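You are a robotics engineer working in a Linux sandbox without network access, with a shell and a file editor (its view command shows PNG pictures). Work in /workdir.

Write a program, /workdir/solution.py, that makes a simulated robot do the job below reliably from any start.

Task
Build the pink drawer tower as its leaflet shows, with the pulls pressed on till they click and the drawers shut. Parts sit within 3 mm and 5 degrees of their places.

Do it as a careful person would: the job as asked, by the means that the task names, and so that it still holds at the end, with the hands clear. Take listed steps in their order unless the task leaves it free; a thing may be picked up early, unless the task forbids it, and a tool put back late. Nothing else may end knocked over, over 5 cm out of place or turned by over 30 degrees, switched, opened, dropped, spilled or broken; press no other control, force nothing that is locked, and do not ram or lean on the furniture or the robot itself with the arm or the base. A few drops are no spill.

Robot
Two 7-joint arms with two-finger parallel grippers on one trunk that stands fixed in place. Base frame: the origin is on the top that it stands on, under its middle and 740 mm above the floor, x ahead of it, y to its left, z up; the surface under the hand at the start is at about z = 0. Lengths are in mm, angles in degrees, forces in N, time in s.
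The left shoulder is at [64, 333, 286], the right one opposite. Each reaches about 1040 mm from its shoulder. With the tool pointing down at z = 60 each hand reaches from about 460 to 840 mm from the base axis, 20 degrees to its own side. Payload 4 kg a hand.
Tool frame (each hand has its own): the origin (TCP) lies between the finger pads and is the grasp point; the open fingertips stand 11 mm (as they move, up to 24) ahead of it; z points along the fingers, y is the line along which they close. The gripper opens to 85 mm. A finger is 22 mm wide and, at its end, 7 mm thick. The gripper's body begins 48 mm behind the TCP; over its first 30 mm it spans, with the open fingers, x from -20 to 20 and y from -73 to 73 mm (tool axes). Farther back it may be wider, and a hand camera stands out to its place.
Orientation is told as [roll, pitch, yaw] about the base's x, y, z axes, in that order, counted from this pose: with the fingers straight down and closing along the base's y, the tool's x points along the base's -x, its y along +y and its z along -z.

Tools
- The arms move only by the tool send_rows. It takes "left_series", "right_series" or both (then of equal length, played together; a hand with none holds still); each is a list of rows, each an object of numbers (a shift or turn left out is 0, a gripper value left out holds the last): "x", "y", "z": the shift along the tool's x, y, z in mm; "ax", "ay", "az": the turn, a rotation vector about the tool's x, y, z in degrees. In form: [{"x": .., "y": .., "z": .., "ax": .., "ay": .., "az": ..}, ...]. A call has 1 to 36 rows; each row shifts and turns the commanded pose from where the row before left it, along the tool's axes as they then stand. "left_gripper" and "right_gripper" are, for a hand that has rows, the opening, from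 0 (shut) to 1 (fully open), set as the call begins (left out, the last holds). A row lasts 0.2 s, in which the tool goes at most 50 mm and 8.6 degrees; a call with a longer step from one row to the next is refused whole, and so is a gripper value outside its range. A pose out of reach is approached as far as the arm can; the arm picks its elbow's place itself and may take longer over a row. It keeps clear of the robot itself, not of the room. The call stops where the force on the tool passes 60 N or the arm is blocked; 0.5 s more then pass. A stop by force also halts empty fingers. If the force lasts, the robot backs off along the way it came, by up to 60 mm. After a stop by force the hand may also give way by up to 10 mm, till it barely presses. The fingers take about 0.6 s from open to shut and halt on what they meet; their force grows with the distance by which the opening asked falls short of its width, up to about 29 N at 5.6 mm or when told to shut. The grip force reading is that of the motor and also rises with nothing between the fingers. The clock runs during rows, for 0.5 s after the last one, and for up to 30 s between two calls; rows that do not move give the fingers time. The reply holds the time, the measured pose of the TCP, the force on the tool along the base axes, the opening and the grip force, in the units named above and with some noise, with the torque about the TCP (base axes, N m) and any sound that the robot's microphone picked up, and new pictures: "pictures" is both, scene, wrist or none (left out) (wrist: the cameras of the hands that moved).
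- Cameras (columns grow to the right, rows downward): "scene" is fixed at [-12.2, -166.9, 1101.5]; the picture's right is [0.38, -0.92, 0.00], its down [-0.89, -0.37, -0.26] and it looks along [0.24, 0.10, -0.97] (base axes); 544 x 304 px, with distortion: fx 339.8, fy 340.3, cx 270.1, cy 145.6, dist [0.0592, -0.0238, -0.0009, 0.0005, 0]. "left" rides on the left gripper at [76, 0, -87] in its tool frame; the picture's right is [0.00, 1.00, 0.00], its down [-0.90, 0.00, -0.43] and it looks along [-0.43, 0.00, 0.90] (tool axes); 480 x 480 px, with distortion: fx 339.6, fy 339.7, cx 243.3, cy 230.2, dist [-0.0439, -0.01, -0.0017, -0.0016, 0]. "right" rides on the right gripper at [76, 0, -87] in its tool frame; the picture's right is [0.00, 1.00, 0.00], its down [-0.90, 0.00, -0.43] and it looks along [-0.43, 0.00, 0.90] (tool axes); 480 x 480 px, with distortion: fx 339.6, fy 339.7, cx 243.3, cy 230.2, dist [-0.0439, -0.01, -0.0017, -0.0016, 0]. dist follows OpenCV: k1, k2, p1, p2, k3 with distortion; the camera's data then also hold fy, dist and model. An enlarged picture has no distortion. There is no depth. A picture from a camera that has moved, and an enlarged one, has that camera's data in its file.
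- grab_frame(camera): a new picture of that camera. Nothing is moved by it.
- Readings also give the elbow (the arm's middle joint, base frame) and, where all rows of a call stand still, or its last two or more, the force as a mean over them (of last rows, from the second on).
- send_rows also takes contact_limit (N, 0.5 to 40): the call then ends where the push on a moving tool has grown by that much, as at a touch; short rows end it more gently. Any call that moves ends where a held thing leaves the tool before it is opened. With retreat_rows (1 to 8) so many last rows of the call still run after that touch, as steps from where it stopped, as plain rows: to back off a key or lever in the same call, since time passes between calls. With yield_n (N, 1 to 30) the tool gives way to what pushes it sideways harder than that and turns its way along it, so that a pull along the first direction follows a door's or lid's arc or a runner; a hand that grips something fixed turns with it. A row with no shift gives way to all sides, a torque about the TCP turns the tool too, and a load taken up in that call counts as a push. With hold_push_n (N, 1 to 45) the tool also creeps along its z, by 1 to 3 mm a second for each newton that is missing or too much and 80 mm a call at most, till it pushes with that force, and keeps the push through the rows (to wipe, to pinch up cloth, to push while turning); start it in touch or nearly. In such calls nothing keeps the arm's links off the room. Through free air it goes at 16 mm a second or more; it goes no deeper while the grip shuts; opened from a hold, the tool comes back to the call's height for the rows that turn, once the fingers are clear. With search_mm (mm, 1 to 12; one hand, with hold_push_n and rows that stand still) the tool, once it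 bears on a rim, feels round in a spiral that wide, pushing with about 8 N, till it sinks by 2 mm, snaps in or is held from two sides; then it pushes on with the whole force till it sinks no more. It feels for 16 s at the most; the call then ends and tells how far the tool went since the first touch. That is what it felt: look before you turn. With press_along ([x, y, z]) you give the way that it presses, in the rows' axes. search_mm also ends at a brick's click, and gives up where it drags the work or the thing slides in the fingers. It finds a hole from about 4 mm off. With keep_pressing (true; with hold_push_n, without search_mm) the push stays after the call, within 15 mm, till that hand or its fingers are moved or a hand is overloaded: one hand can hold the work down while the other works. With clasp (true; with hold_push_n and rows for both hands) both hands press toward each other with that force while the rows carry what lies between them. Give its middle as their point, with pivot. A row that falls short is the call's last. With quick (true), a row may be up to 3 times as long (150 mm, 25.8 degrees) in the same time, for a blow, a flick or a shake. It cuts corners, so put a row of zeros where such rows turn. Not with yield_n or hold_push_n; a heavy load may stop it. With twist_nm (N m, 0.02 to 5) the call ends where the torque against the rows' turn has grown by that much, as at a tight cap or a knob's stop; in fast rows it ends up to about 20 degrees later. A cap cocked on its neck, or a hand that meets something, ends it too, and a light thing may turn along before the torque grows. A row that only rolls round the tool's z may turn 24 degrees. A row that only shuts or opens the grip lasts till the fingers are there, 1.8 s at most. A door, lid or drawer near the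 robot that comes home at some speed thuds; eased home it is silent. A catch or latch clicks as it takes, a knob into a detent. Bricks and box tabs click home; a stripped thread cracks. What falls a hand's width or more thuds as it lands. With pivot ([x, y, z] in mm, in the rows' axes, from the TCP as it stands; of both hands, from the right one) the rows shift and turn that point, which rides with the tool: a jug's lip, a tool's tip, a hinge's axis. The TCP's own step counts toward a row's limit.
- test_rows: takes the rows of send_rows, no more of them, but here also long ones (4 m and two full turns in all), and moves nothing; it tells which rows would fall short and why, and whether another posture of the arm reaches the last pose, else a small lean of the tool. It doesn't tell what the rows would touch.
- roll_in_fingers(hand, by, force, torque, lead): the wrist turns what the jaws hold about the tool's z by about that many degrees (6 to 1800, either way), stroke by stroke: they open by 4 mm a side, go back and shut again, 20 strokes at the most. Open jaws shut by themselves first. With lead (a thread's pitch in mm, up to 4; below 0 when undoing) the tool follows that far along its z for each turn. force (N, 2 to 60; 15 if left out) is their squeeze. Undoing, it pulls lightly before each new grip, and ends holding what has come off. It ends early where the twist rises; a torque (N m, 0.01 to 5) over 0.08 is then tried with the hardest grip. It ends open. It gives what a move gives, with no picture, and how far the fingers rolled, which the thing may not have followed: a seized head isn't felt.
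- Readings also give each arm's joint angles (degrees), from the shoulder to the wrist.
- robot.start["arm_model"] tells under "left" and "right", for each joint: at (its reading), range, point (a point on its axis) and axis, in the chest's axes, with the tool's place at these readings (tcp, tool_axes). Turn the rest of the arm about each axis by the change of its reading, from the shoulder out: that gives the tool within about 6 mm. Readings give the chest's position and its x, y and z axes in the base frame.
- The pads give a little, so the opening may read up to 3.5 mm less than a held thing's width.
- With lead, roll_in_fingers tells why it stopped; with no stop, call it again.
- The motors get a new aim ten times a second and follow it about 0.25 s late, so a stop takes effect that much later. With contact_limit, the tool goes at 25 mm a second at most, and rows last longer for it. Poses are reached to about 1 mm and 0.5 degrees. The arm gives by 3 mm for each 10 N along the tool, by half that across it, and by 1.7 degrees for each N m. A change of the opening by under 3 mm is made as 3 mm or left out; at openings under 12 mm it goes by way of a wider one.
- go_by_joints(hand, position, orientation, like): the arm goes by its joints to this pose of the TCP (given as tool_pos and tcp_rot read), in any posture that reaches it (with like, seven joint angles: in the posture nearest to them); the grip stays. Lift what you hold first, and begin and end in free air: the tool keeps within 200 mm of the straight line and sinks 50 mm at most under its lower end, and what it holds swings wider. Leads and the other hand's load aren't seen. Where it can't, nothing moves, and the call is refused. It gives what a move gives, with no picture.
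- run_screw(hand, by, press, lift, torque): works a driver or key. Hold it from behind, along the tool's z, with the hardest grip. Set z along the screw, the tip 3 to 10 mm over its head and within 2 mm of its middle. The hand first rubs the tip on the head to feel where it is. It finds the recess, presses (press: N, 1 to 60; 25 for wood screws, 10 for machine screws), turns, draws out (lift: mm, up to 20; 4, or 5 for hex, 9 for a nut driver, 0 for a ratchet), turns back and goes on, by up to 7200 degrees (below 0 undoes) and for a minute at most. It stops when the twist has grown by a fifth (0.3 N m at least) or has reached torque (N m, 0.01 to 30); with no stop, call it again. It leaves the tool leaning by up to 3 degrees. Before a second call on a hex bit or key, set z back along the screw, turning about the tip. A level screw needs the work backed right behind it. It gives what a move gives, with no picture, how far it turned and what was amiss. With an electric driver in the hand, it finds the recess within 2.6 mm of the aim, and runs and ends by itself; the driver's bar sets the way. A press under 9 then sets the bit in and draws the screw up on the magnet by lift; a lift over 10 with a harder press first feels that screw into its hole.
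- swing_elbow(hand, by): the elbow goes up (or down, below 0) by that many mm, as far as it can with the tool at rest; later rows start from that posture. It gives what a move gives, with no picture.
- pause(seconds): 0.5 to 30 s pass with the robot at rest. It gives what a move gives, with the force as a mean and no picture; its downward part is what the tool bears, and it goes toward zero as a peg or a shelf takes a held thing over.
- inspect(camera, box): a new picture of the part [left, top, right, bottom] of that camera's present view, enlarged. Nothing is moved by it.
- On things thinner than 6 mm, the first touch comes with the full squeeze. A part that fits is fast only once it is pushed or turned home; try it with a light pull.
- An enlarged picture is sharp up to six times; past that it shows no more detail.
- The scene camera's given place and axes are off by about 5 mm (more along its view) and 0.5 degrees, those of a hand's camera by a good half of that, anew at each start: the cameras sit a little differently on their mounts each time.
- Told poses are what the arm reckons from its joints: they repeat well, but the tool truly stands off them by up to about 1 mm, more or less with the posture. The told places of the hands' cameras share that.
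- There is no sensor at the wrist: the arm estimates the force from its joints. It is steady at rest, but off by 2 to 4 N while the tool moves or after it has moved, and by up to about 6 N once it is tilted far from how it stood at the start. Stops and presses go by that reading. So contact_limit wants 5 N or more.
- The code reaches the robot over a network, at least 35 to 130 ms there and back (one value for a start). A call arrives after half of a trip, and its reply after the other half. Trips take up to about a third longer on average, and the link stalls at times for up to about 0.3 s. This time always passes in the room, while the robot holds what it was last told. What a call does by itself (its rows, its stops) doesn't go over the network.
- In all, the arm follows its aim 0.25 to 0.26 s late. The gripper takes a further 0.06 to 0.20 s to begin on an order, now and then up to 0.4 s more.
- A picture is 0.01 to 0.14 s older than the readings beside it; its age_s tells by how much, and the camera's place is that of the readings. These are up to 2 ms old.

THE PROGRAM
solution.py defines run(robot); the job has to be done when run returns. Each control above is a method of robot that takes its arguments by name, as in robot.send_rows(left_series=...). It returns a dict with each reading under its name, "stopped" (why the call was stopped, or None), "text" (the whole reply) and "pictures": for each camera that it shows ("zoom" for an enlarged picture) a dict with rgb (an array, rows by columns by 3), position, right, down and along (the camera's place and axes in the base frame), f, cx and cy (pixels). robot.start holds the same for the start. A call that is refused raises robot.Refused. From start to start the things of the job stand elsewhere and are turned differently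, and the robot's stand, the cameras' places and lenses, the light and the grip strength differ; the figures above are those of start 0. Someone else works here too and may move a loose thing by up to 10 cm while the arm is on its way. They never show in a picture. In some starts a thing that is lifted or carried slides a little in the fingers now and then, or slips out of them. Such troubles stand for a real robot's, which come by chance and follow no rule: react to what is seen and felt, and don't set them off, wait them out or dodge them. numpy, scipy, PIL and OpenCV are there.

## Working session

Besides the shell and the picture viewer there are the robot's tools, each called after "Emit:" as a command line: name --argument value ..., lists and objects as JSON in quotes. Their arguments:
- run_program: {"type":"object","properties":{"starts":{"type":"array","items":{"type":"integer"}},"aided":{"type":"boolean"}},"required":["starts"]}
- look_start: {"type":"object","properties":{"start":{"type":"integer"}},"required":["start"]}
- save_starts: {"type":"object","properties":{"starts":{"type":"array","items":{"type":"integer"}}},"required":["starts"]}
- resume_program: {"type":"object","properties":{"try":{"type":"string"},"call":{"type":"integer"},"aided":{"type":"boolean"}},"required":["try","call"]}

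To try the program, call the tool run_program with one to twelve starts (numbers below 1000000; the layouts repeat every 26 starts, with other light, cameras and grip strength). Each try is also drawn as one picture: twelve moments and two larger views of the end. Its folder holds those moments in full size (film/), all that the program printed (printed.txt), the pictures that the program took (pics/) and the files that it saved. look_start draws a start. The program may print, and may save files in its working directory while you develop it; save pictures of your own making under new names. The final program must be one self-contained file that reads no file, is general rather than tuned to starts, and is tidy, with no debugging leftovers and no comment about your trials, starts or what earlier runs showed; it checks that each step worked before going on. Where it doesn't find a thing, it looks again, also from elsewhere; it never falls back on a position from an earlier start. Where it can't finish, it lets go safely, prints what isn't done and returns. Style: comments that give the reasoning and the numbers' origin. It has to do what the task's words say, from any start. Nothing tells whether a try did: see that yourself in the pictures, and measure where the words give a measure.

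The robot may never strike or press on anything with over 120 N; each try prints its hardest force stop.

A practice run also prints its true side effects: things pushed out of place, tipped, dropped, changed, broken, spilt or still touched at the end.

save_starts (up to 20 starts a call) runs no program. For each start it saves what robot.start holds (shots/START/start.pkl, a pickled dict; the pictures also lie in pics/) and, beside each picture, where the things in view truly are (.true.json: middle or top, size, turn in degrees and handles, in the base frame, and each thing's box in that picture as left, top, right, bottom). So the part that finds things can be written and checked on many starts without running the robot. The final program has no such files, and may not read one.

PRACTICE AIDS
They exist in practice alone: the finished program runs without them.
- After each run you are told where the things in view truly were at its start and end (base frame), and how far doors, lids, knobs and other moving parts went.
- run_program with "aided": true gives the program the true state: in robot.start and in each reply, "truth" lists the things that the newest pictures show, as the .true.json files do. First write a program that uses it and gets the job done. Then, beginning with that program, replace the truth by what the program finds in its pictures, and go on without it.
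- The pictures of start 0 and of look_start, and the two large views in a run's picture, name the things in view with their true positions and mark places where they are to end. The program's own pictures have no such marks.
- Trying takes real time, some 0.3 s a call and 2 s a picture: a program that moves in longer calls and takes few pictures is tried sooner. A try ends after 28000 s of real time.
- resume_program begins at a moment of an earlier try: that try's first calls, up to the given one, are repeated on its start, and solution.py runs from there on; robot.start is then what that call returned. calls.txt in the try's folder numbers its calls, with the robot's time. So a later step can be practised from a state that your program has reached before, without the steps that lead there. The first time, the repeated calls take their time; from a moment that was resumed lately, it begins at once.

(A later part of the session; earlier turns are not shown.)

```bash
cd /workdir && cat src/66_track.py
```

```text
# ------------------------------------------------------------------ close looks

# The share of a part's edges that a close look finds: over SURE if it is there, and over CLEAR only if it also lies as supposed.
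SURE, CLEAR = 0.4, 0.58


def fit_held(part, prior, pads, picture, others):
    """Fits a part between the `pads`, which leave it free only to slide and to turn about their line."""
    def trial(by, spread, spans, count):
        slide = shift(*pads[:3, :3] @ by)
        return best_fit(part.members, slide @ prior, [picture], spread, others, slide @ pads, spans, count)

    # The camera's place may be off by 3 mm against the fingers, and a pull is so short that it can sit askew.
    askew = 3 if part.kind == 'pull' else 1
    fit = trial([0, 0, 0], (1.3, 1.5, 1.5, askew, 4, askew), {0: (1, 1), 1: (3, 0.75), 2: (1, 1)}, 3)
    y = np.clip(apply(inv(pads) @ fit.pose @ inv(prior), pads[:3, 3])[1], -3, 3)
    # Things behind the part have edges too, so the less likely a slide and the less is seen, the better it has to fit.
    # Most slides go straight down.
    for gain, by, spread, spans in (
            (0.45, [0, y, 7], (1.2, 0.6, 8, askew, 3, askew), {0: (3, 1), 2: (12, 1), 4: (4, 2)}),
            (0.9, [0, y, 0], (4, 0.6, 4, askew, 6, askew), {0: (8, 1), 2: (8, 1), 4: (12, 2)}),
            (1.5, [0, y, 0], (9, 0.6, 9, askew, 15, askew), {0: (24, 1.5), 2: (18, 1.5), 4: (28, 3)})):
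        if gain < 1 or fit.match < SURE:
            slid = trial(by, spread, spans, 4)
            if slid.match - fit.match + (fit.oddness - slid.oddness) / 40 > gain / np.sqrt(max(slid.seen, 20)):
                fit = slid
    return fit


class Watch:
    """Measures parts from near by, and finds again those that have gone."""

    def __init__(self, scout):
        self.scout, self.pilot, self.world, self.rig = scout, scout.pilot, scout.world, scout.rig

    def lookout(self, arm, tool, parts, least, spot):
        """Takes the hand, turned as `tool`, to a place near that pose and at least so much higher,
        from which the parts' edges best tell where the `spot` is."""
        terrain, pose, others = self.world.terrain(tool[:3, 3], 500, 2.0), parts[0].pose, self.world.solids(parts)
        away = unit((tool[:3, :3] @ [-1, 0, -0.3]) * [1, 1, 0])
        back = unit(Z - tool[:3, 2])
        offsets = np.array([a * away + b * np.cross(Z, away) + c * back / back[2]
                            for a in (-35, 0, 35, 70, 105) for b in (-80, -40, 0, 40, 80) for c in least + np.array([0, 40, 85])])
        poses = np.array([shift(*offset) @ tool for offset in offsets])
        views = np.array([arm.foresee(at) for at in poses])
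        fit = (terrain.headroom(poses, arm.points, 6) > arm.air - 3) & (self.world.reach(arm, poses)[1] > 3)
        fit &= [view.within(view.project(spot + 20 * np.r_[np.eye(3)[:2], -np.eye(3)[:2]])).all() for view in views]
        doubts = []
        for offset, view in zip(offsets[fit], views[fit]):
            o = Outline(members_of(parts, pose), pose, view, others)
            J = o.gradient(pose, flat(*spot))
            # An edge that is far from the spot tells less: the part may lean, and the camera's errors grow across its view.
            trust = 0.5 * o.firmness / (1 + (norm(apply(pose, o.points) - spot) / 50) ** 2)
            H = J.T * trust @ J + np.diag(1 / np.square([5, 5, 2, 0.5, 0.5, 5]))
            # A degree of turn counts as a millimetre, and the arm errs by about 1 mm in 500 on its way from there.
            doubts.append(np.diag(np.linalg.inv(H)) @ [1, 1, 0.3, 0, 0, 1] + (norm(offset) / 500) ** 2)
        for k in np.argsort(doubts)[:3]:
            log('    lookout', np.round(offsets[fit][k]), round(doubts[k] ** 0.5, 2))  # dev
            with contextlib.suppress(NoWay):
                return self.pilot.go(arm, poses[fit][k], tool)
        self.pilot.go(arm, self.pilot.above(arm, tool, least + 30), tool)

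    def refit(self, part, pictures, loose=False):
        """The best fit of close pictures to a part that lies as it did, or nearly so if it is `loose`."""
        others = self.world.solids([part])
        angle = 24 if part.kind == 'pull' else 6
        fits = [fit_resting(p, pictures, others, 8, angle, (4, 15) if loose else (0.6, 0.2), 2) for p in turnings(part)]
        fit = max(fits, key=merit)
        log_fit('see_' + part.kind, fit)  # dev
        log('    merits', [round(merit(f)) for f in fits], 'moved', np.round(six_of(inv(part.pose) @ fit.pose), 1))  # dev
        return fit

    def study(self, part, arms=None):
        """Two close looks from different sides, which tell how a part lies even if it leans on something or has fallen over.
        Returns whether it is there."""
        pictures, poses, arms = [], [], arms or self.rig.free_arms
        while len(poses) < 2:
            arm = self.pilot.view(arms, part.middle, 150 + part.shape.radius, unlike=poses, slant=18)
            if arm is None:
                break
            arms = [arm]
            poses.append(arm.pose)
            pictures.append(look_at(arm, around(part)))
        return bool(pictures) and self.make_out(part, pictures)

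    def make_out(self, part, pictures):
        """Tells from close pictures how a part lies: as it did, or else in whatever way fits them clearly better."""
        if part.kind in ('pull', 'cup') and len(pictures) == 2:  # only small parts are enlarged so much that the views disagree
            pictures = [picture.halved() for picture in pictures]
            reconcile(pictures, part.shape.colour, part.middle, part.shape.radius + 12)
        fit = self.refit(part, pictures, loose=True)
        if part.lost or fit.match < CLEAR:
            odd = fit_any(self.world, part, pictures, 15, [fit.pose])
            log_fit('any_' + part.kind, odd)  # dev
            log('    NOTE any', round(fit.merit), round(odd.merit), np.round(odd.pose[2], 2), round(odd.old, 2))  # dev
            fit = odd if part.lost or odd.merit > 1.2 * fit.merit and odd.match > fit.match else fit
        self.last = fit  # dev
        if fit.match > SURE:
            part.pose = fit.pose
            part.pose = settled(part, self.world.floor(part))
        return fit.match > SURE

    def examine(self, part, arm, tool):
        """A look at a part on the way to taking it."""
        self.lookout(arm, tool, [part], 70, part.middle)
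        fit = self.refit(part, [look_at(arm, around(part))])
        if fit.match > (SURE + CLEAR) / 2:
            part.pose = fit.pose
        elif not self.study(part, [arm]):
            part.lost = True
            raise Setback(f'a {part.kind} is not where it was')

    def recount(self, pictures):
        """Checks the loose parts that the pictures should show, for whatever moved one part may have moved more.
        Those that are missed are looked for in the same pictures, lying as such parts usually do."""
        world, missed = self.world, []
        for part in [p for p in world.loose if p.kind in KIT and len(best_views(pictures, p, 2)) == 2]:
            fit = fit_resting(part, best_views(pictures, part, 2), world.solids([part]))
            if fit.seen > 2 * part.shape.radius and fit.match < 0.3:
                log('    NOTE recount', part.kind, round(fit.match, 2))  # dev
                part.lost = True
                missed.append(part)
        for found in search({p.kind for p in missed}, pictures, [p for p in world.known() if p.kind in KIT]):
            alike = [p for p in missed if p.lost and p.kind == found.kind]
            part = min(alike, key=lambda p: norm(p.middle - found.middle), default=None)
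            if part and found.match > 0.5:
                log('  refound', part.kind, np.round(six_of(part.pose)), '->', np.round(six_of(found.pose)))  # dev
                part.pose, part.lost = found.pose, False
        self.scout.add_holders(pictures)

    def refind(self, part):
        """Looks for a part that isn't where it was: near by first, then all over the table. Returns whether it was found."""
        world, pictures, centre = self.world, [], np.r_[part.middle[:2], 0]
        last, refuted = Part(part.kind, shift(*centre[:2]) @ as_it_lies(part)), []
        nodes = sorted(self.scout.nodes, key=lambda n: norm(n - centre))
        for spots in ([centre, centre], nodes[:4], nodes[4:12], nodes[12:]):
            poses = []
            for spot in filter(world.relief.near_table, spots):
                arm = self.pilot.view(self.rig.free_arms, spot, 380, unlike=poses[-1:], slant=10)
                if arm:
                    poses.append(arm.pose)
                    pictures.append(arm.snap())
            if not poses:
                continue
            self.recount(pictures)
            leads = search([part.kind], pictures, [p for p in world.known() if p.kind in KIT], rests=ALL_RESTS)
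            views = best_views(pictures[-len(poses):], last, 2)
            if views:  # it may lean on something, or lie on the tower
                fit = fit_any(world, last, views, 100, [lead.pose for lead in leads])
                log('    NOTE stray', round(fit.match, 2), round(fit.old, 2), np.round(six_of(fit.pose)))  # dev
                leads = [Part(part.kind, fit.pose)] * int(fit.match > 0.33) + leads
            for lead in leads:
                if not any(map(lead.overlaps, refuted)):
                    part.pose = lead.pose
                    if self.study(part):
                        part.lost = False
                        self.scout.add_holders(pictures)
                        return True
                    refuted.append(lead)
            refuted = refuted[1:]  # the likeliest lead gets another chance
        part.pose = last.pose
        return False

    def in_hand(self, arm):
        """The held part's pose in the hand as a picture shows it, or None if it can't be made out."""
        part, prior = arm.held, arm.pose @ arm.grasp
        picture = look_at(arm, apply(prior, corners(part.shape.bounds + [[-10], [10]])))
        picture.blinds = arm.blinds(arm.pose, load=False)
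        fit = fit_held(part, prior, arm.pose @ shift(z=tip_ahead(arm.width) - 8), picture, self.world.solids())
        log_fit('hand_' + part.kind, fit)  # dev
        log('    slid', np.round(six_of(shift(z=8 - tip_ahead(arm.width)) @ inv(arm.pose) @ fit.pose @ inv(prior) @ arm.pose @ shift(z=tip_ahead(arm.width) - 8)), 2))  # dev
        return inv(arm.pose) @ fit.pose if fit.match > 0.28 else None

    def frame(self):
        """The tower's uppermost pink parts. All have a little play, so those lower down tell less about the next seat."""
        return [p for p in self.world.tower if p.shape.colour == 'pink'][-3:]

    def locate(self, pictures):
        """Measures where the tower stands now; it is light and slides at any touch."""
        base, frame = self.world.tower[0], self.frame()
        level = flat(*base.pose[:2, 3], 0, yaw_of(base.pose))
        fit = best_fit(members_of(frame, base.pose), level, pictures, (8, 8, 1, 0.25, 0.25, 8), self.world.solids(frame),
                       level @ shift(z=frame[-1].middle[2]), {0: (9, 1.5), 1: (9, 1.5), 5: (6, 1)})
        log_fit('tower', fit)  # dev
        log('    tower moved', np.round(six_of(inv(base.pose @ shift(z=frame[-1].middle[2])) @ fit.pose @ shift(z=frame[-1].middle[2])), 2))  # dev
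        if fit.seen < 80:
            return
        base.lost = fit.match < 0.33
        if base.lost:
            raise Setback('the tower is not where it was')
        self.world.move(base, fit.pose)

    def refind_tower(self):
        """Looks for the tower up to 12 cm and 45 degrees from where it stood."""
        world, base, frame = self.world, self.world.tower[0], self.frame()
        spot = frame[-1].middle
        arm = self.pilot.view(self.rig.free_arms, spot, 330)
        if arm is None:
            raise Setback('the tower is out of sight')
        members, pictures = members_of(frame, base.pose), [arm.snap()]
        loose = [p for p in world.loose if p.shape.colour == 'pink']
        fits = [best_fit(members, base.pose @ turn(Z, yaw), pictures, (150, 150, 1, 0.25, 0.25, 30), (), shift(*spot),
                         {0: (120, 4), 1: (120, 4), 5: (5, 5)}, 3) for yaw in range(-45, 46, 15)]
        fit = max((f for f in fits if not any(map(Part('base', f.pose).overlaps, loose))), key=merit, default=None)
        if fit is None or fit.match < SURE:
            raise Setback('the tower is nowhere to be seen')
        log_fit('tower', fit)  # dev
        log('    NOTE tower refound', np.round(six_of(inv(base.pose) @ fit.pose), 1))  # dev
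        world.move(base, fit.pose)
        base.lost = False

    def measure_drawer(self, drawer, pictures):
        """A drawer may be drawn out, and has a millimetre of play to either side. Returns whether it was seen."""
        riders, goal = self.world.built_in(drawer), drawer.seat.goal
        members, others = members_of(riders, drawer.pose), self.world.solids(riders)
        priors = [(goal @ shift(y=drawer.seat.miss(drawer.pose)[1]), 10)]
        # Pressing on its pull tips an uncovered drawer, whose back may then come down on the stop: 9 mm in 108 are 4.8 degrees.
        if drawer.middle[2] > self.frame()[-1].bottom:
            priors.append((goal @ shift(y=-54) @ turn(X, 4.8) @ shift(y=56), 4))
        fits = [best_fit(members, prior, pictures, (0.5, 5, 0.2, 0.1, 0.1, 0.4), others, prior, {1: (reach, 1)})
                for prior, reach in priors]
        fit = fits[-1] if fits[-1].merit > fits[0].merit + 15 else fits[0]
        log_fit('host', fit)  # dev
        log('    drawer at' if fit is fits[0] else '    NOTE riding', np.round(drawer.seat.miss(fit.pose), 2), [round(f.merit) for f in fits])  # dev
        if fit.match > 0.25:
            self.world.move(drawer, fit.pose)
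        return fit.match > 0.25

    def sight(self, arm, seat):
        """Measures the held part and its seat from one place, so that the arm's and the camera's errors cancel."""
        host, spot = seat.host, seat.goal[:3, 3] + seat.entry * Z
        self.lookout(arm, seat.goal @ inv(arm.grasp), [host] if host.kind == 'drawer' else self.frame(), seat.entry + 25, spot)
        grasp = self.in_hand(arm)
        if grasp is None:
            raise Setback(f'the {arm.held.kind} does not lie in the fingers as it should')
        arm.grasp = grasp
        pictures = [look_at(arm, np.vstack([around(p) for p in self.frame()]))]
        self.locate(pictures)
        if host.kind == 'drawer':
            near = seat.goal[:3, 3] + corners(np.array([[-25, -25, 0], [25, 25, 20]]))
            self.measure_drawer(host, pictures + [look_at(arm, near)])

    def realign(self, arm, seat):
        """Measures the seat again from where the held part has landed beside it; so near, all errors are the same for both."""
        host = seat.host
        group = self.world.built_in(host) if host.kind == 'drawer' else self.frame()
        fit = best_fit(members_of(group, host.pose), host.pose, [arm.snap()], (2, 2, 0.5, 0.1, 0.1, 0.5),
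                       self.world.solids(group), seat.goal @ shift(z=seat.entry), {0: (3, 1), 1: (3, 1)})
        log_fit('realign', fit)  # dev
        log('    NOTE realign', np.round(seat.miss(fit.pose @ seat.place), 1), round(fit.match, 2), round(fit.seen))  # dev
        if fit.match > SURE and fit.seen > 60:
            self.world.move(host, fit.pose)

    def belied(self, part, picture, pose):
        """Whether the colours tell that edges fitted at `pose` belong to the storey below, which has much the same outline.
        A missing pull leaves the white lug bare, and in the place of a missing wall's pegs the table shows."""
        def colour_at(colour, points):
            uv, shown = picture.shows(points)
            return sample(picture.colour(colour), uv[shown & ~hidden(points, picture.pose[:3, 3], self.world.solids([part]))])

        lug = apply(part.seat.goal, [(x, -3.5, 0.5) for x in range(-7, 8)])
        if part.kind == 'pull':
            return colour_at('white', lug).sum() > colour_at('teal', lug).sum()
        return part.kind == 'wall' and np.any(colour_at('pink', apply(pose, [(0, -PEG_Y, 48), (0, PEG_Y, 48)])) < 0.5)

    def sits(self, arm, part, seat):
        """Whether a picture shows the part in its seat. A plate hides the walls that it would be measured against,
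        but its pegs leave it no play: if it lies level and low enough, it tells where the tower is."""
        plate, wide = part.kind in ('shelf', 'top'), [arm.snap()]
        if not plate:
            self.locate(wide)
        if seat.host.kind == 'drawer':
            self.measure_drawer(seat.host, wide)
        close = [look_at(arm, around(part))] if part.shape.radius < 20 else wide
        reach = 8 if plate else 3
        along = 0.3 if part.kind == 'divider' else reach  # a divider's ends are hidden, and the drawer's sides leave it no play
        fit = best_fit(part.members, seat.goal, close, (along, reach, 2, 2, 2, 3), self.world.solids([part]), seat.goal,
                       {0: (along, 1), 1: (reach, 1)}, 2)
        miss = seat.miss(fit.pose)
        log_fit('check_' + part.kind, fit)  # dev
        log('    CHECK', part.kind, np.round(miss, 2))  # dev
        if fit.match < SURE or norm(miss[:3] * [3 / reach, 3 / reach, 1]) > 2.8 or norm(miss[3:]) > 4:
            return False
        if self.belied(part, close[0], fit.pose):
            return False
        shifted = seat.goal @ flat(*miss[:2], 0, miss[5])
        if plate:
            self.world.move(seat.host, shifted @ inv(seat.place))
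        part.pose = shifted if part.kind == 'drawer' else seat.goal
        return True

    def check(self, arm, part, seat):
        """Looks whether a part sits in its seat; a doubt gets more looks from other sides."""
        world, poses = self.world, []
        part.pose, part.seat = seat.goal, seat
        with contextlib.suppress(NoWay):
            self.lookout(arm, arm.aim, [part] + [seat.host] * (seat.host.kind == 'drawer'), 25, part.middle)
        while arm:
            with contextlib.suppress(Setback):
                if self.sits(arm, part, seat):
                    return
            poses.append(arm.pose)
            arm = len(poses) < 3 and self.pilot.view(self.rig.free_arms, part.middle, 220, unlike=poses)
        part.seat, world.tower = None, [p for p in world.tower if p is not part]
        part.lost = not self.study(part)
        raise Setback(f'the {part.kind} does not sit right')

    def audit(self, arm):
        """Nothing holds the uppermost walls down, so a knock may have taken one off."""
        for wall in [p for p in self.frame() if p.kind == 'wall' and self.world.floor(p) < p.top - 12]:
            self.check(arm, wall, wall.seat)

    def face(self, drawer):
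        """Measures a drawer from the front, for the parts above hide it."""
        poses = []
        while len(poses) < 3:
            arm = self.pilot.view(self.rig.arms, apply(drawer.pose, [0, -60, 20]), 220, poses, 35, drawer.pose[:3, 1])
            if arm is None:
                break
            poses.append(arm.pose)
            picture = arm.snap()
            self.locate([picture])
            if self.measure_drawer(drawer, [picture]):
                break
```

```bash
cd /workdir && cat src/70_hands.py src/80_job.py
```

```text
# ------------------------------------------------------------------ taking and putting

TOUCH = 8.0  # N; the force reading wanders by up to 4 N while the arm moves

# A part that has come down to this height over its seat is well within its guides, and a pull's stem is in its hole.
GUIDED = dict(wall=3, drawer=6, pull=6, divider=12, shelf=4, top=4, cup=5)

# Where to try when a part lands beside its guides, whose chamfers take up about a millimetre. Each miss is measured,
# so the second try has the same aim.
PECKS = [(0, 0), (0, 0), (1.4, 0), (-1.4, 0), (0, 1.4), (0, -1.4), (1.7, 1.7), (-1.7, -1.7), (1.7, -1.7), (-1.7, 1.7)]


class Hands:
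    """All that is done by touching."""

    def __init__(self, watch):
        self.watch, self.pilot, self.world, self.rig = watch, watch.pilot, watch.world, watch.world.rig

    def take(self, plan):
        arm, part, planned = plan.arm, plan.part, plan.part.pose
        self.watch.examine(part, arm, planned @ plan.grip)
        change = six_of(inv(planned) @ part.pose)
        if norm(change[:3]) > 6 or norm(change[3:]) > 10:
            raise Setback(f'the {part.kind} lies otherwise than planned for')
        tool = part.pose @ plan.grip
        near = drawn_back(tool)
        above = self.pilot.above(arm, near, 0)
        self.pilot.go(arm, above, tool)
        arm.send([arm.aim] * 2, opening_for(plan.width))
        arm.settle(above, 0.6, 0.5)
        play = arm.aim @ inv(above)
        if arm.send([play @ near, play @ tool], contact_limit=TOUCH) and arm.pose[2, 3] > tool[2, 3] + 2:
            raise Setback(f'the fingers met something over the {part.kind}')
        if part.top - part.bottom < 6:  # so flat a thing is only caught with the fingertips on the table
            arm.slide(-5 * Z, 2, contact_limit=TOUCH - 2)
        else:
            arm.settle(tool, 0.7, 0.6)
        arm.fingers(0)
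        # The opening reads up to 3.5 mm too little, and a pull that is taken askew may turn to a narrower side.
        least = 8 if part.kind == 'pull' else max(plan.width - 4, 0.4 * plan.width)
        if not least < arm.opening < plan.width + (1 if plan.seat.host else 2.5):
            arm.fingers(opening_for(plan.width))
            raise Setback(f'the fingers missed the {part.kind} or have it askew')
        # The fingers have centred the part between them.
        off = apply(inv(arm.pose), tool[:3, 3])
        arm.held, arm.width, arm.grasp = part, plan.width, shift(y=-off[1]) @ inv(arm.pose) @ part.pose
        if arm.slide(16 * Z, 4) or arm.line(self.pilot.above(arm, arm.aim, 10)):
            raise Setback(f'the {part.kind} does not come free')

    def release(self, arm):
        arm.let_go()
        arm.fingers(opening_for(arm.width))
        near = drawn_back(arm.aim)
        arm.send([near, self.pilot.above(arm, near, 0)])

    def lower(self, arm, goal, hover, under=8.0):
        """Lowers the held part from `hover` mm over a pose till it touches."""
        if arm.settle(shift(z=hover) @ goal @ inv(arm.grasp)):
            arm.slide(-(hover + under) * Z, 3, contact_limit=TOUCH)
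        log('    lowered', np.round(six_of(inv(goal) @ arm.pose @ arm.grasp), 2))  # dev

    def lay(self, arm, seat):
        """Lays the held part down on the table, and looks how it has come to rest."""
        part, tool = arm.held, seat.goal @ inv(arm.grasp)
        self.pilot.go(arm, self.pilot.above(arm, tool, 20), tool)
        grasp = self.watch.in_hand(arm)
        arm.grasp = arm.grasp if grasp is None else grasp
        arm.line(shift(z=10) @ seat.goal @ inv(arm.grasp), 12, contact_limit=TOUCH)
        self.lower(arm, seat.goal, 10, 10)
        self.release(arm)
        part.lost = not self.watch.study(part)

    def landing(self, arm, seat):
        """By how much a part that has been lowered misses its seat. The arm's reading is the finer measure,
        but a part that lands on one corner turns in the pads at less force than the arm can feel."""
        felt, grasp = seat.miss(arm.pose @ arm.grasp), self.watch.in_hand(arm)
        if grasp is None or seat.miss(arm.pose @ grasp)[2] < -3.5:  # it can't have sunk into the tower
            return felt
        arm.grasp, seen = grasp, seat.miss(arm.pose @ grasp)
        return seen if norm(seen - felt) > 2.5 else felt

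    def put(self, arm, seat, pecks):
        """Sets the held part into its seat in the tower."""
        kind, hover = arm.held.kind, seat.entry + 3
        self.watch.sight(arm, seat)
        # On the way down a pull has to clear the drawer's rim, and a drawer the stop behind it.
        out = shift(y=-6.0 * (kind == 'drawer'))
        tool = shift(z=hover) @ seat.goal @ out @ shift(y=-2.5 * (kind == 'pull')) @ inv(arm.grasp)
        self.pilot.go(arm, self.pilot.above(arm, tool, 12), shift(z=-hover) @ tool)
        if arm.line(tool, 6, contact_limit=TOUCH):
            raise Setback(f'something is in the way of the {kind}')
        self.rig.heard = ''
        for x, y in pecks:
            goal = seat.goal @ out @ shift(x, y)
            arm.line(shift(z=hover) @ goal @ inv(arm.grasp))
            self.lower(arm, goal, hover)
            miss = self.landing(arm, seat)
            if not -6 < miss[2] < hover - 1 or norm(miss[3:]) > 6:
                raise Setback(f'the {kind} has turned in the fingers, or does not rest where it should')
            if miss[2] < GUIDED[kind] and (norm(miss[3:]) < 3 or kind == 'divider'):
                break
            self.watch.realign(arm, seat)
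            arm.slide((hover - miss[2]) * Z)
        else:
            raise Setback(f'the {kind} does not go in')
        if kind == 'drawer':
            arm.slide(0.7 * Z)
            arm.slide((0.5 - seat.miss(arm.pose @ arm.grasp)[1]) * seat.goal[:3, 1], 2, contact_limit=TOUCH)
        self.release(arm)

    def fingertip(self, tips, way):
        """Takes a hand with shut fingers to the best of the poses `tips`, from which it is to push by `way`."""
        tools = np.array(tips) @ shift(z=-tip_ahead(0))
        terrain = self.world.terrain(tools[0, :3, 3], 360, 1.0)
        fit = terrain.headroom(tools, finger_points(0), 1) > 1
        fit &= np.minimum(*(terrain.headroom(shift(*at) @ tools, WRIST_POINTS, 8) for at in (0 * way, way))) > 6
        choices = [(cost + norm(rotvec(inv(arm.aim) @ tool)) / 400 + (arm in self.pilot.parked), arm, tool)
                   for arm in self.rig.arms for cost, tool in zip(reach_cost(self.world, arm, tools)[fit], tools[fit])
                   if cost < np.inf]
        if not choices:
            raise Setback('no finger can get there')
        return min(choices, key=lambda choice: choice[0])[1:]

    def press(self, pull, seat):
        """Presses a pull home with the flat ends of the shut fingers. In a pinch it would tip the drawer forward,
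        for its lug stands out over the edge; under a flat end it can't tip without rising."""
        spot = seat.goal @ shift(0, -8, pull.shape.bounds[1, 2] + 10)
        arm, tool = self.fingertip([spot @ tool_at(yaw, 0) for yaw in (90, -90)], -10 * Z)
        self.pilot.go(arm, self.pilot.above(arm, tool), tool)
        arm.fingers(0)
        arm.line(tool, 12)
        arm.settle(tool)
        arm.slide(-13 * Z, 3, contact_limit=TOUCH)
        while 'snap' not in self.rig.heard and arm.reading('force')[2] < 30 and arm.aim[2, 3] > tool[2, 3] - 25:
            if arm.slide(-2 * Z):
                break
        log('    pressed', np.round((arm.pose - tool)[:3, 3], 1), self.rig.heard)  # dev
        arm.line(self.pilot.above(arm, tool))

    def push(self, spot, by):
        """Pushes on a `spot`, along that pose's y, with the edge of the shut fingers' end. They start 6 mm before it."""
        tips = [spot @ shift(y=-6 - 7.5 * abs(np.sin(np.radians(yaw)))) @ tool_at(90 + yaw, -lean) @ shift(11) @ turn(Z, side)
                for lean in (12, 22, 35, 50) for yaw in (0, -35, 35) for side in (0, 180)]
        way = (6 + by) * spot[:3, 1]
        arm, tool = self.fingertip(tips, way)
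        self.pilot.go(arm, self.pilot.above(arm, tool), tool)
        arm.fingers(0)
        if not arm.line(tool, 12, contact_limit=TOUCH):
            arm.settle(tool)
            arm.slide(way, 2, contact_limit=TOUCH)
            arm.line(tool, 6)
        arm.line(self.pilot.above(arm, tool))


# ------------------------------------------------------------------ the job

# The leaflet's steps after the base.
STEPS = ['wall', 'wall', 'drawer', 'pull', 'divider', 'shelf'] * 2 + ['wall', 'wall', 'drawer', 'pull', 'divider', 'top', 'cup']


class Job:
    TRIES = 14

    def __init__(self, robot):
        self.rig = Rig(robot)
        self.world = World(self.rig)
        self.pilot = Pilot(self.world)
        self.scout = Scout(self.pilot)
        self.watch = Watch(self.scout)
        self.hands = Hands(self.watch)
        self.tried = [[] for _ in STEPS]  # the plans for each step, one entry for each go

    def seats(self, step):
        """The seat of a step's part, once for each way round in which it fits."""
        tower, kind = self.world.tower, STEPS[step]
        floor = 9 + 42 * (step // 6)  # the base is 9 mm thick, a wall 34 mm high and a shelf 8 mm thick
        host = [p for p in tower if p.kind == 'drawer'][-1] if kind in ('pull', 'divider') else tower[0]
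        place, entry, turns = dict(
            wall=(shift(PEG_X * (2 * (step % 2) - 1), 0, floor), 7, (0, 180)),
            drawer=(shift(0, -1, floor), 34, [0]),
            pull=(shift(0, -60, 14), 8.5, [0]),
            divider=(shift(0, 0, 4), 26, (0, 180)),
            shelf=(shift(0, 0, floor + 34), 15, [0]),
            top=(shift(0, 0, floor + 34), 15, [0]),
            cup=(shift(0, 22, floor - 3), 11, range(0, 360, 60)))[kind]
        return [Seat(place @ turn(Z, yaw), host, entry, step) for yaw in turns]

    @staticmethod
    def stops(spot, rests):
        return [Seat(flat(*spot, 0, yaw) @ rest) for rest in rests for yaw in range(0, 360, 60)]

    def ways(self, part, seats, shunned):
        """Plans for a part, or None, by ever more roundabout ways: straight to its seat, by way of a stop,
        with a poor grip and a stop at which it is set upright, or just into the open as it lies."""
        world, kind = self.world, part.kind
        yield plan_move(world, part, grips_of(kind), seats, (), shunned)
        spots = list(itertools.islice(world.free_spots(part), 3))
        for spot in spots[:2]:
            yield plan_move(world, part, grips_of(kind), seats, self.stops(spot, STOPS[kind]), shunned)
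        rests = STOPS[kind] + [lying(kind, turn(*way)) for way in HALFWAYS.get(kind, [])]
        if part.lies(ALL_RESTS):
            rests.append(as_it_lies(part))
        for spot in spots:
            yield plan_move(world, part, grips_of(kind, makeshift=True), seats, self.stops(spot, rests), shunned)
        grips = Grips.of(rough_grips(part)) if kind == 'pull' else grips_of(kind, makeshift=True)
        for spot in spots:
            yield plan_move(world, part, grips, self.stops(spot, [as_it_lies(part)]), (), shunned)

    def best_plan(self, parts, seats, shunned):
        """The cheapest plan for any of the parts, or None. Roundabout ways take long to plan, so a fair plan ends the search."""
        best, ways = None, [self.ways(part, seats, shunned) for part in parts]
        for effort in range(9):
            for plan in filter(None, (next(way, None) for way in ways)):
                best = plan if best is None or plan.cost < best.cost else best
                if best.cost < 2:
                    return best
            if best and (best.cost < 5 or effort):
                return best
        return None

    def choose(self, kind, seats, shunned):
        """A plan for one of the loose parts of a kind. One that has fallen may lie in the way, or against the tower,
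        so it goes first; those before the tower's front go next, to make room there."""
        world, base = self.world, self.world.tower[0]

        def at_tower(part):
            return np.all(abs(apply(inv(base.pose) @ part.pose, part.shape.hull)[:, :2]) < (56, 80), axis=1).any()

        parts = sorted((p for p in world.loose if p.kind == kind), key=lambda p: norm(p.middle - apply(base.pose, [0, -70, 0])))
        urgent = [p for p in parts if not p.lies(RESTS) or at_tower(p)]
        for cells, group in itertools.product(range(4), (urgent, [p for p in parts if p not in urgent])):
            with world.relief.shaved(group, cells):
                plan = self.best_plan(group, seats, shunned)
            if plan:
                return plan
        for part in parts:  # it may have been seen wrongly
            part.lost = not self.watch.study(part)
        raise Setback(f'no {kind} can be brought to its place')

    def recover(self):
        """Gets the hands into free air, finds again what is lost and looks the tower over."""
        world = self.world
        for arm in self.rig.arms:
            self.pilot.rise(arm)
        near = [arm for arm in self.rig.arms if norm((arm.aim - world.tower[0].pose)[:2, 3]) < 130]
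        if world.tower[0].lost:
            self.watch.refind_tower()
        self.find_lost()
        if near:
            self.watch.audit(near[0])

    def find_lost(self):
        for part in self.world.parts:
            if part.lost and not any(self.watch.refind(part) for _ in range(2)):
                raise Impasse(f'a {part.kind} is nowhere to be seen')

    def persist(self, action, *arguments):
        """Does something over again till it works."""
        for tries in range(self.TRIES):
            try:
                if tries:
                    self.recover()
                return action(*arguments)
            except Setback as setback:
                log('SETBACK', setback)  # dev
                reason = setback
        raise Impasse(reason)

    def lay_aside(self, arm):
        """Lays the held part down in a way in which it rests, or else as it is turned now."""
        world, part, grip = self.world, arm.held, inv(arm.grasp)
        part.pose = arm.pose @ arm.grasp
        spots = list(itertools.islice(world.free_spots(part), 4))
        for rests in (STOPS[part.kind], [as_it_lies(part)]):
            stops = [stop for spot in spots for stop in self.stops(spot, rests)]
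            tools = np.array([stop.goal @ grip for stop in stops]).reshape(-1, 4, 4)
            costs = reach_cost(world, arm, tools) + (lean_of(tools) / 35) ** 2
            for k in np.argsort(costs)[:12]:
                terrain = world.terrain(tools[k, :3, 3], 330, 1.0)
                wrist = terrain.headroom(tools[k], WRIST_POINTS, 8)
                fingers = terrain.headroom(tools[k], finger_points(arm.width), 4)
                if costs[k] < 5 and wrist > 6 and fingers > -4:
                    with contextlib.suppress(NoWay):
                        return self.hands.lay(arm, stops[k])
        raise Setback(f'there is no room to lay the {part.kind} down')

    def open_steps(self):
        return sorted(set(range(len(STEPS))) - {part.seat.step for part in self.world.tower[1:]})

    def install(self):
        """Builds in the part of the first step that is open. One that is still in the hand gets up to three goes at its seat."""
        hands, step = self.hands, self.open_steps()[0]
        tried, seats = self.tried[step], self.seats(step)
        plan = tried[-1] if tried else None
        if plan and plan.seat.host and plan.arm.held is plan.part and sum(p is plan for p in tried) < 3:
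            tried.append(plan)
        else:
            plan = None
            for arm in self.rig.arms:
                if arm.held:
                    self.lay_aside(arm)
        while not (plan and plan.seat.host):
            if len(tried) > 2 * self.TRIES or any(p.lost for p in self.world.parts):
                raise Setback(f'the {STEPS[step]} does not stay as it is laid down')
            plan = self.choose(STEPS[step], seats, tried)
            log('PLAN', plan.part.kind, np.round(plan.part.middle), plan.arm.name, 'width', plan.width, 'cost', round(plan.cost, 2), 'leans',  # dev
                round(lean_of(plan.part.pose @ plan.grip)), round(lean_of(plan.seat.goal @ plan.grip)), '' if plan.seat.host else f'STOP at {np.round(six_of(plan.seat.goal))}')  # dev
            tried.append(plan)
            hands.take(plan)
            mishap(self, plan)  # dev
            if plan.seat.host is None:
                hands.lay(plan.arm, plan.seat)
        hands.put(plan.arm, plan.seat, PECKS[:4 * sum(p is plan for p in tried) - 2])
        if plan.part.kind == 'pull' and 'snap' not in self.rig.heard:
            hands.press(plan.part, plan.seat)
        self.watch.check(plan.arm, plan.part, plan.seat)
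        self.world.tower[1:] = sorted(self.world.tower[1:] + [plan.part], key=lambda part: part.seat.step)
        if plan.part.kind == 'divider':  # the last look at this storey from above
            self.watch.audit(plan.arm)

    def shut(self, level, look):
        """Sees to it that a drawer is in as far as it goes. One that rides on the stop is first pushed off it from behind."""
        drawer, pull = ([p for p in self.world.tower if p.kind == kind][level] for kind in ('drawer', 'pull'))
        for _ in range(5):
            if look:
                self.watch.face(drawer)
            miss = drawer.seat.miss(drawer.pose)
            out, tilt = -miss[1], miss[3]
            log('    drawer', level, 'is out by', round(out, 2), 'tilt', round(tilt, 1))  # dev
            if tilt > 3:
                self.hands.push(drawer.pose @ flat(0, 54, 15, 180), 5)
            elif out > (2.3 if look else 1.5):  # from the front the measure is a millimetre less sure than from above
                self.hands.push(pull.pose @ shift(0, pull.shape.bounds[0, 1], 5), out + 0.7)
            else:
                return
            look = True
        raise Setback('a drawer does not shut')

    def prepare(self):
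        """Finds the kit. The base, on which all else depends, and the small pulls get a close look."""
        world = self.world
        self.scout.survey()
        hands = np.mean([arm.chain.shoulder * [0, 1, 0] + 400 * X for arm in self.rig.arms], axis=0)
        while self.scout.missing():  # the search for a lost part also finds one that has fallen over
            kind = self.scout.missing()[0]
            part = Part(kind, shift(*hands) @ RESTS[kind][0])
            part.lost = True
            world.parts.append(part)
            self.find_lost()
            world.relief.clear_under(part)
        world.tower = [p for p in world.parts if p.kind == 'base']
        for part in [p for p in world.parts if p.kind in ('base', 'pull')]:
            self.persist(self.watch.study, part)

    def build(self):
        """Follows the leaflet. A knock may take a wall off and so open a step again, but not without end."""
        for _ in range(2 * len(STEPS)):
            checkpoint(self)  # dev
            if not self.open_steps():
                break
            step = self.open_steps()[0]
            if STEPS[step] in ('divider', 'shelf', 'top'):
                self.persist(self.shut, step // 6, False)
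            self.persist(self.install)
        else:
            raise Impasse('the tower keeps coming apart')
        for level in range(3):
            self.persist(self.shut, level, True)

    def undone(self):
        steps = self.open_steps() if self.world.tower else range(len(STEPS))
        return [f'{STEPS[step]} (step {step + 1})' for step in steps] + ['shutting the drawers']

    def retire(self):
        """Lays down what is still held, on the spot if nowhere else, and parks the hands high over the table."""
        for arm in self.rig.arms:
            for _ in range(3):
                with contextlib.suppress(Setback):
                    self.pilot.rise(arm)
                    if arm.held:
                        self.lay_aside(arm)
            with contextlib.suppress(Setback):
                if arm.held:
                    arm.slide(-arm.aim[2, 3] * Z, 5, contact_limit=TOUCH)
                    self.hands.release(arm)
        for arm in sorted(self.rig.arms, key=lambda arm: arm not in self.pilot.parked):
            with contextlib.suppress(Setback):
                self.pilot.make_way(arm, [arm.aim])


def run(robot):
    job = Job(robot)
    try:
        job.prepare()
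        job.build()
        print('The tower is built: all parts were seen in their seats, and the drawers are shut.')
    except (Impasse, Setback, robot.Refused) as trouble:
        print(f'Given up, for {trouble}. Not done: {", ".join(job.undone())}.')
    job.retire()
```

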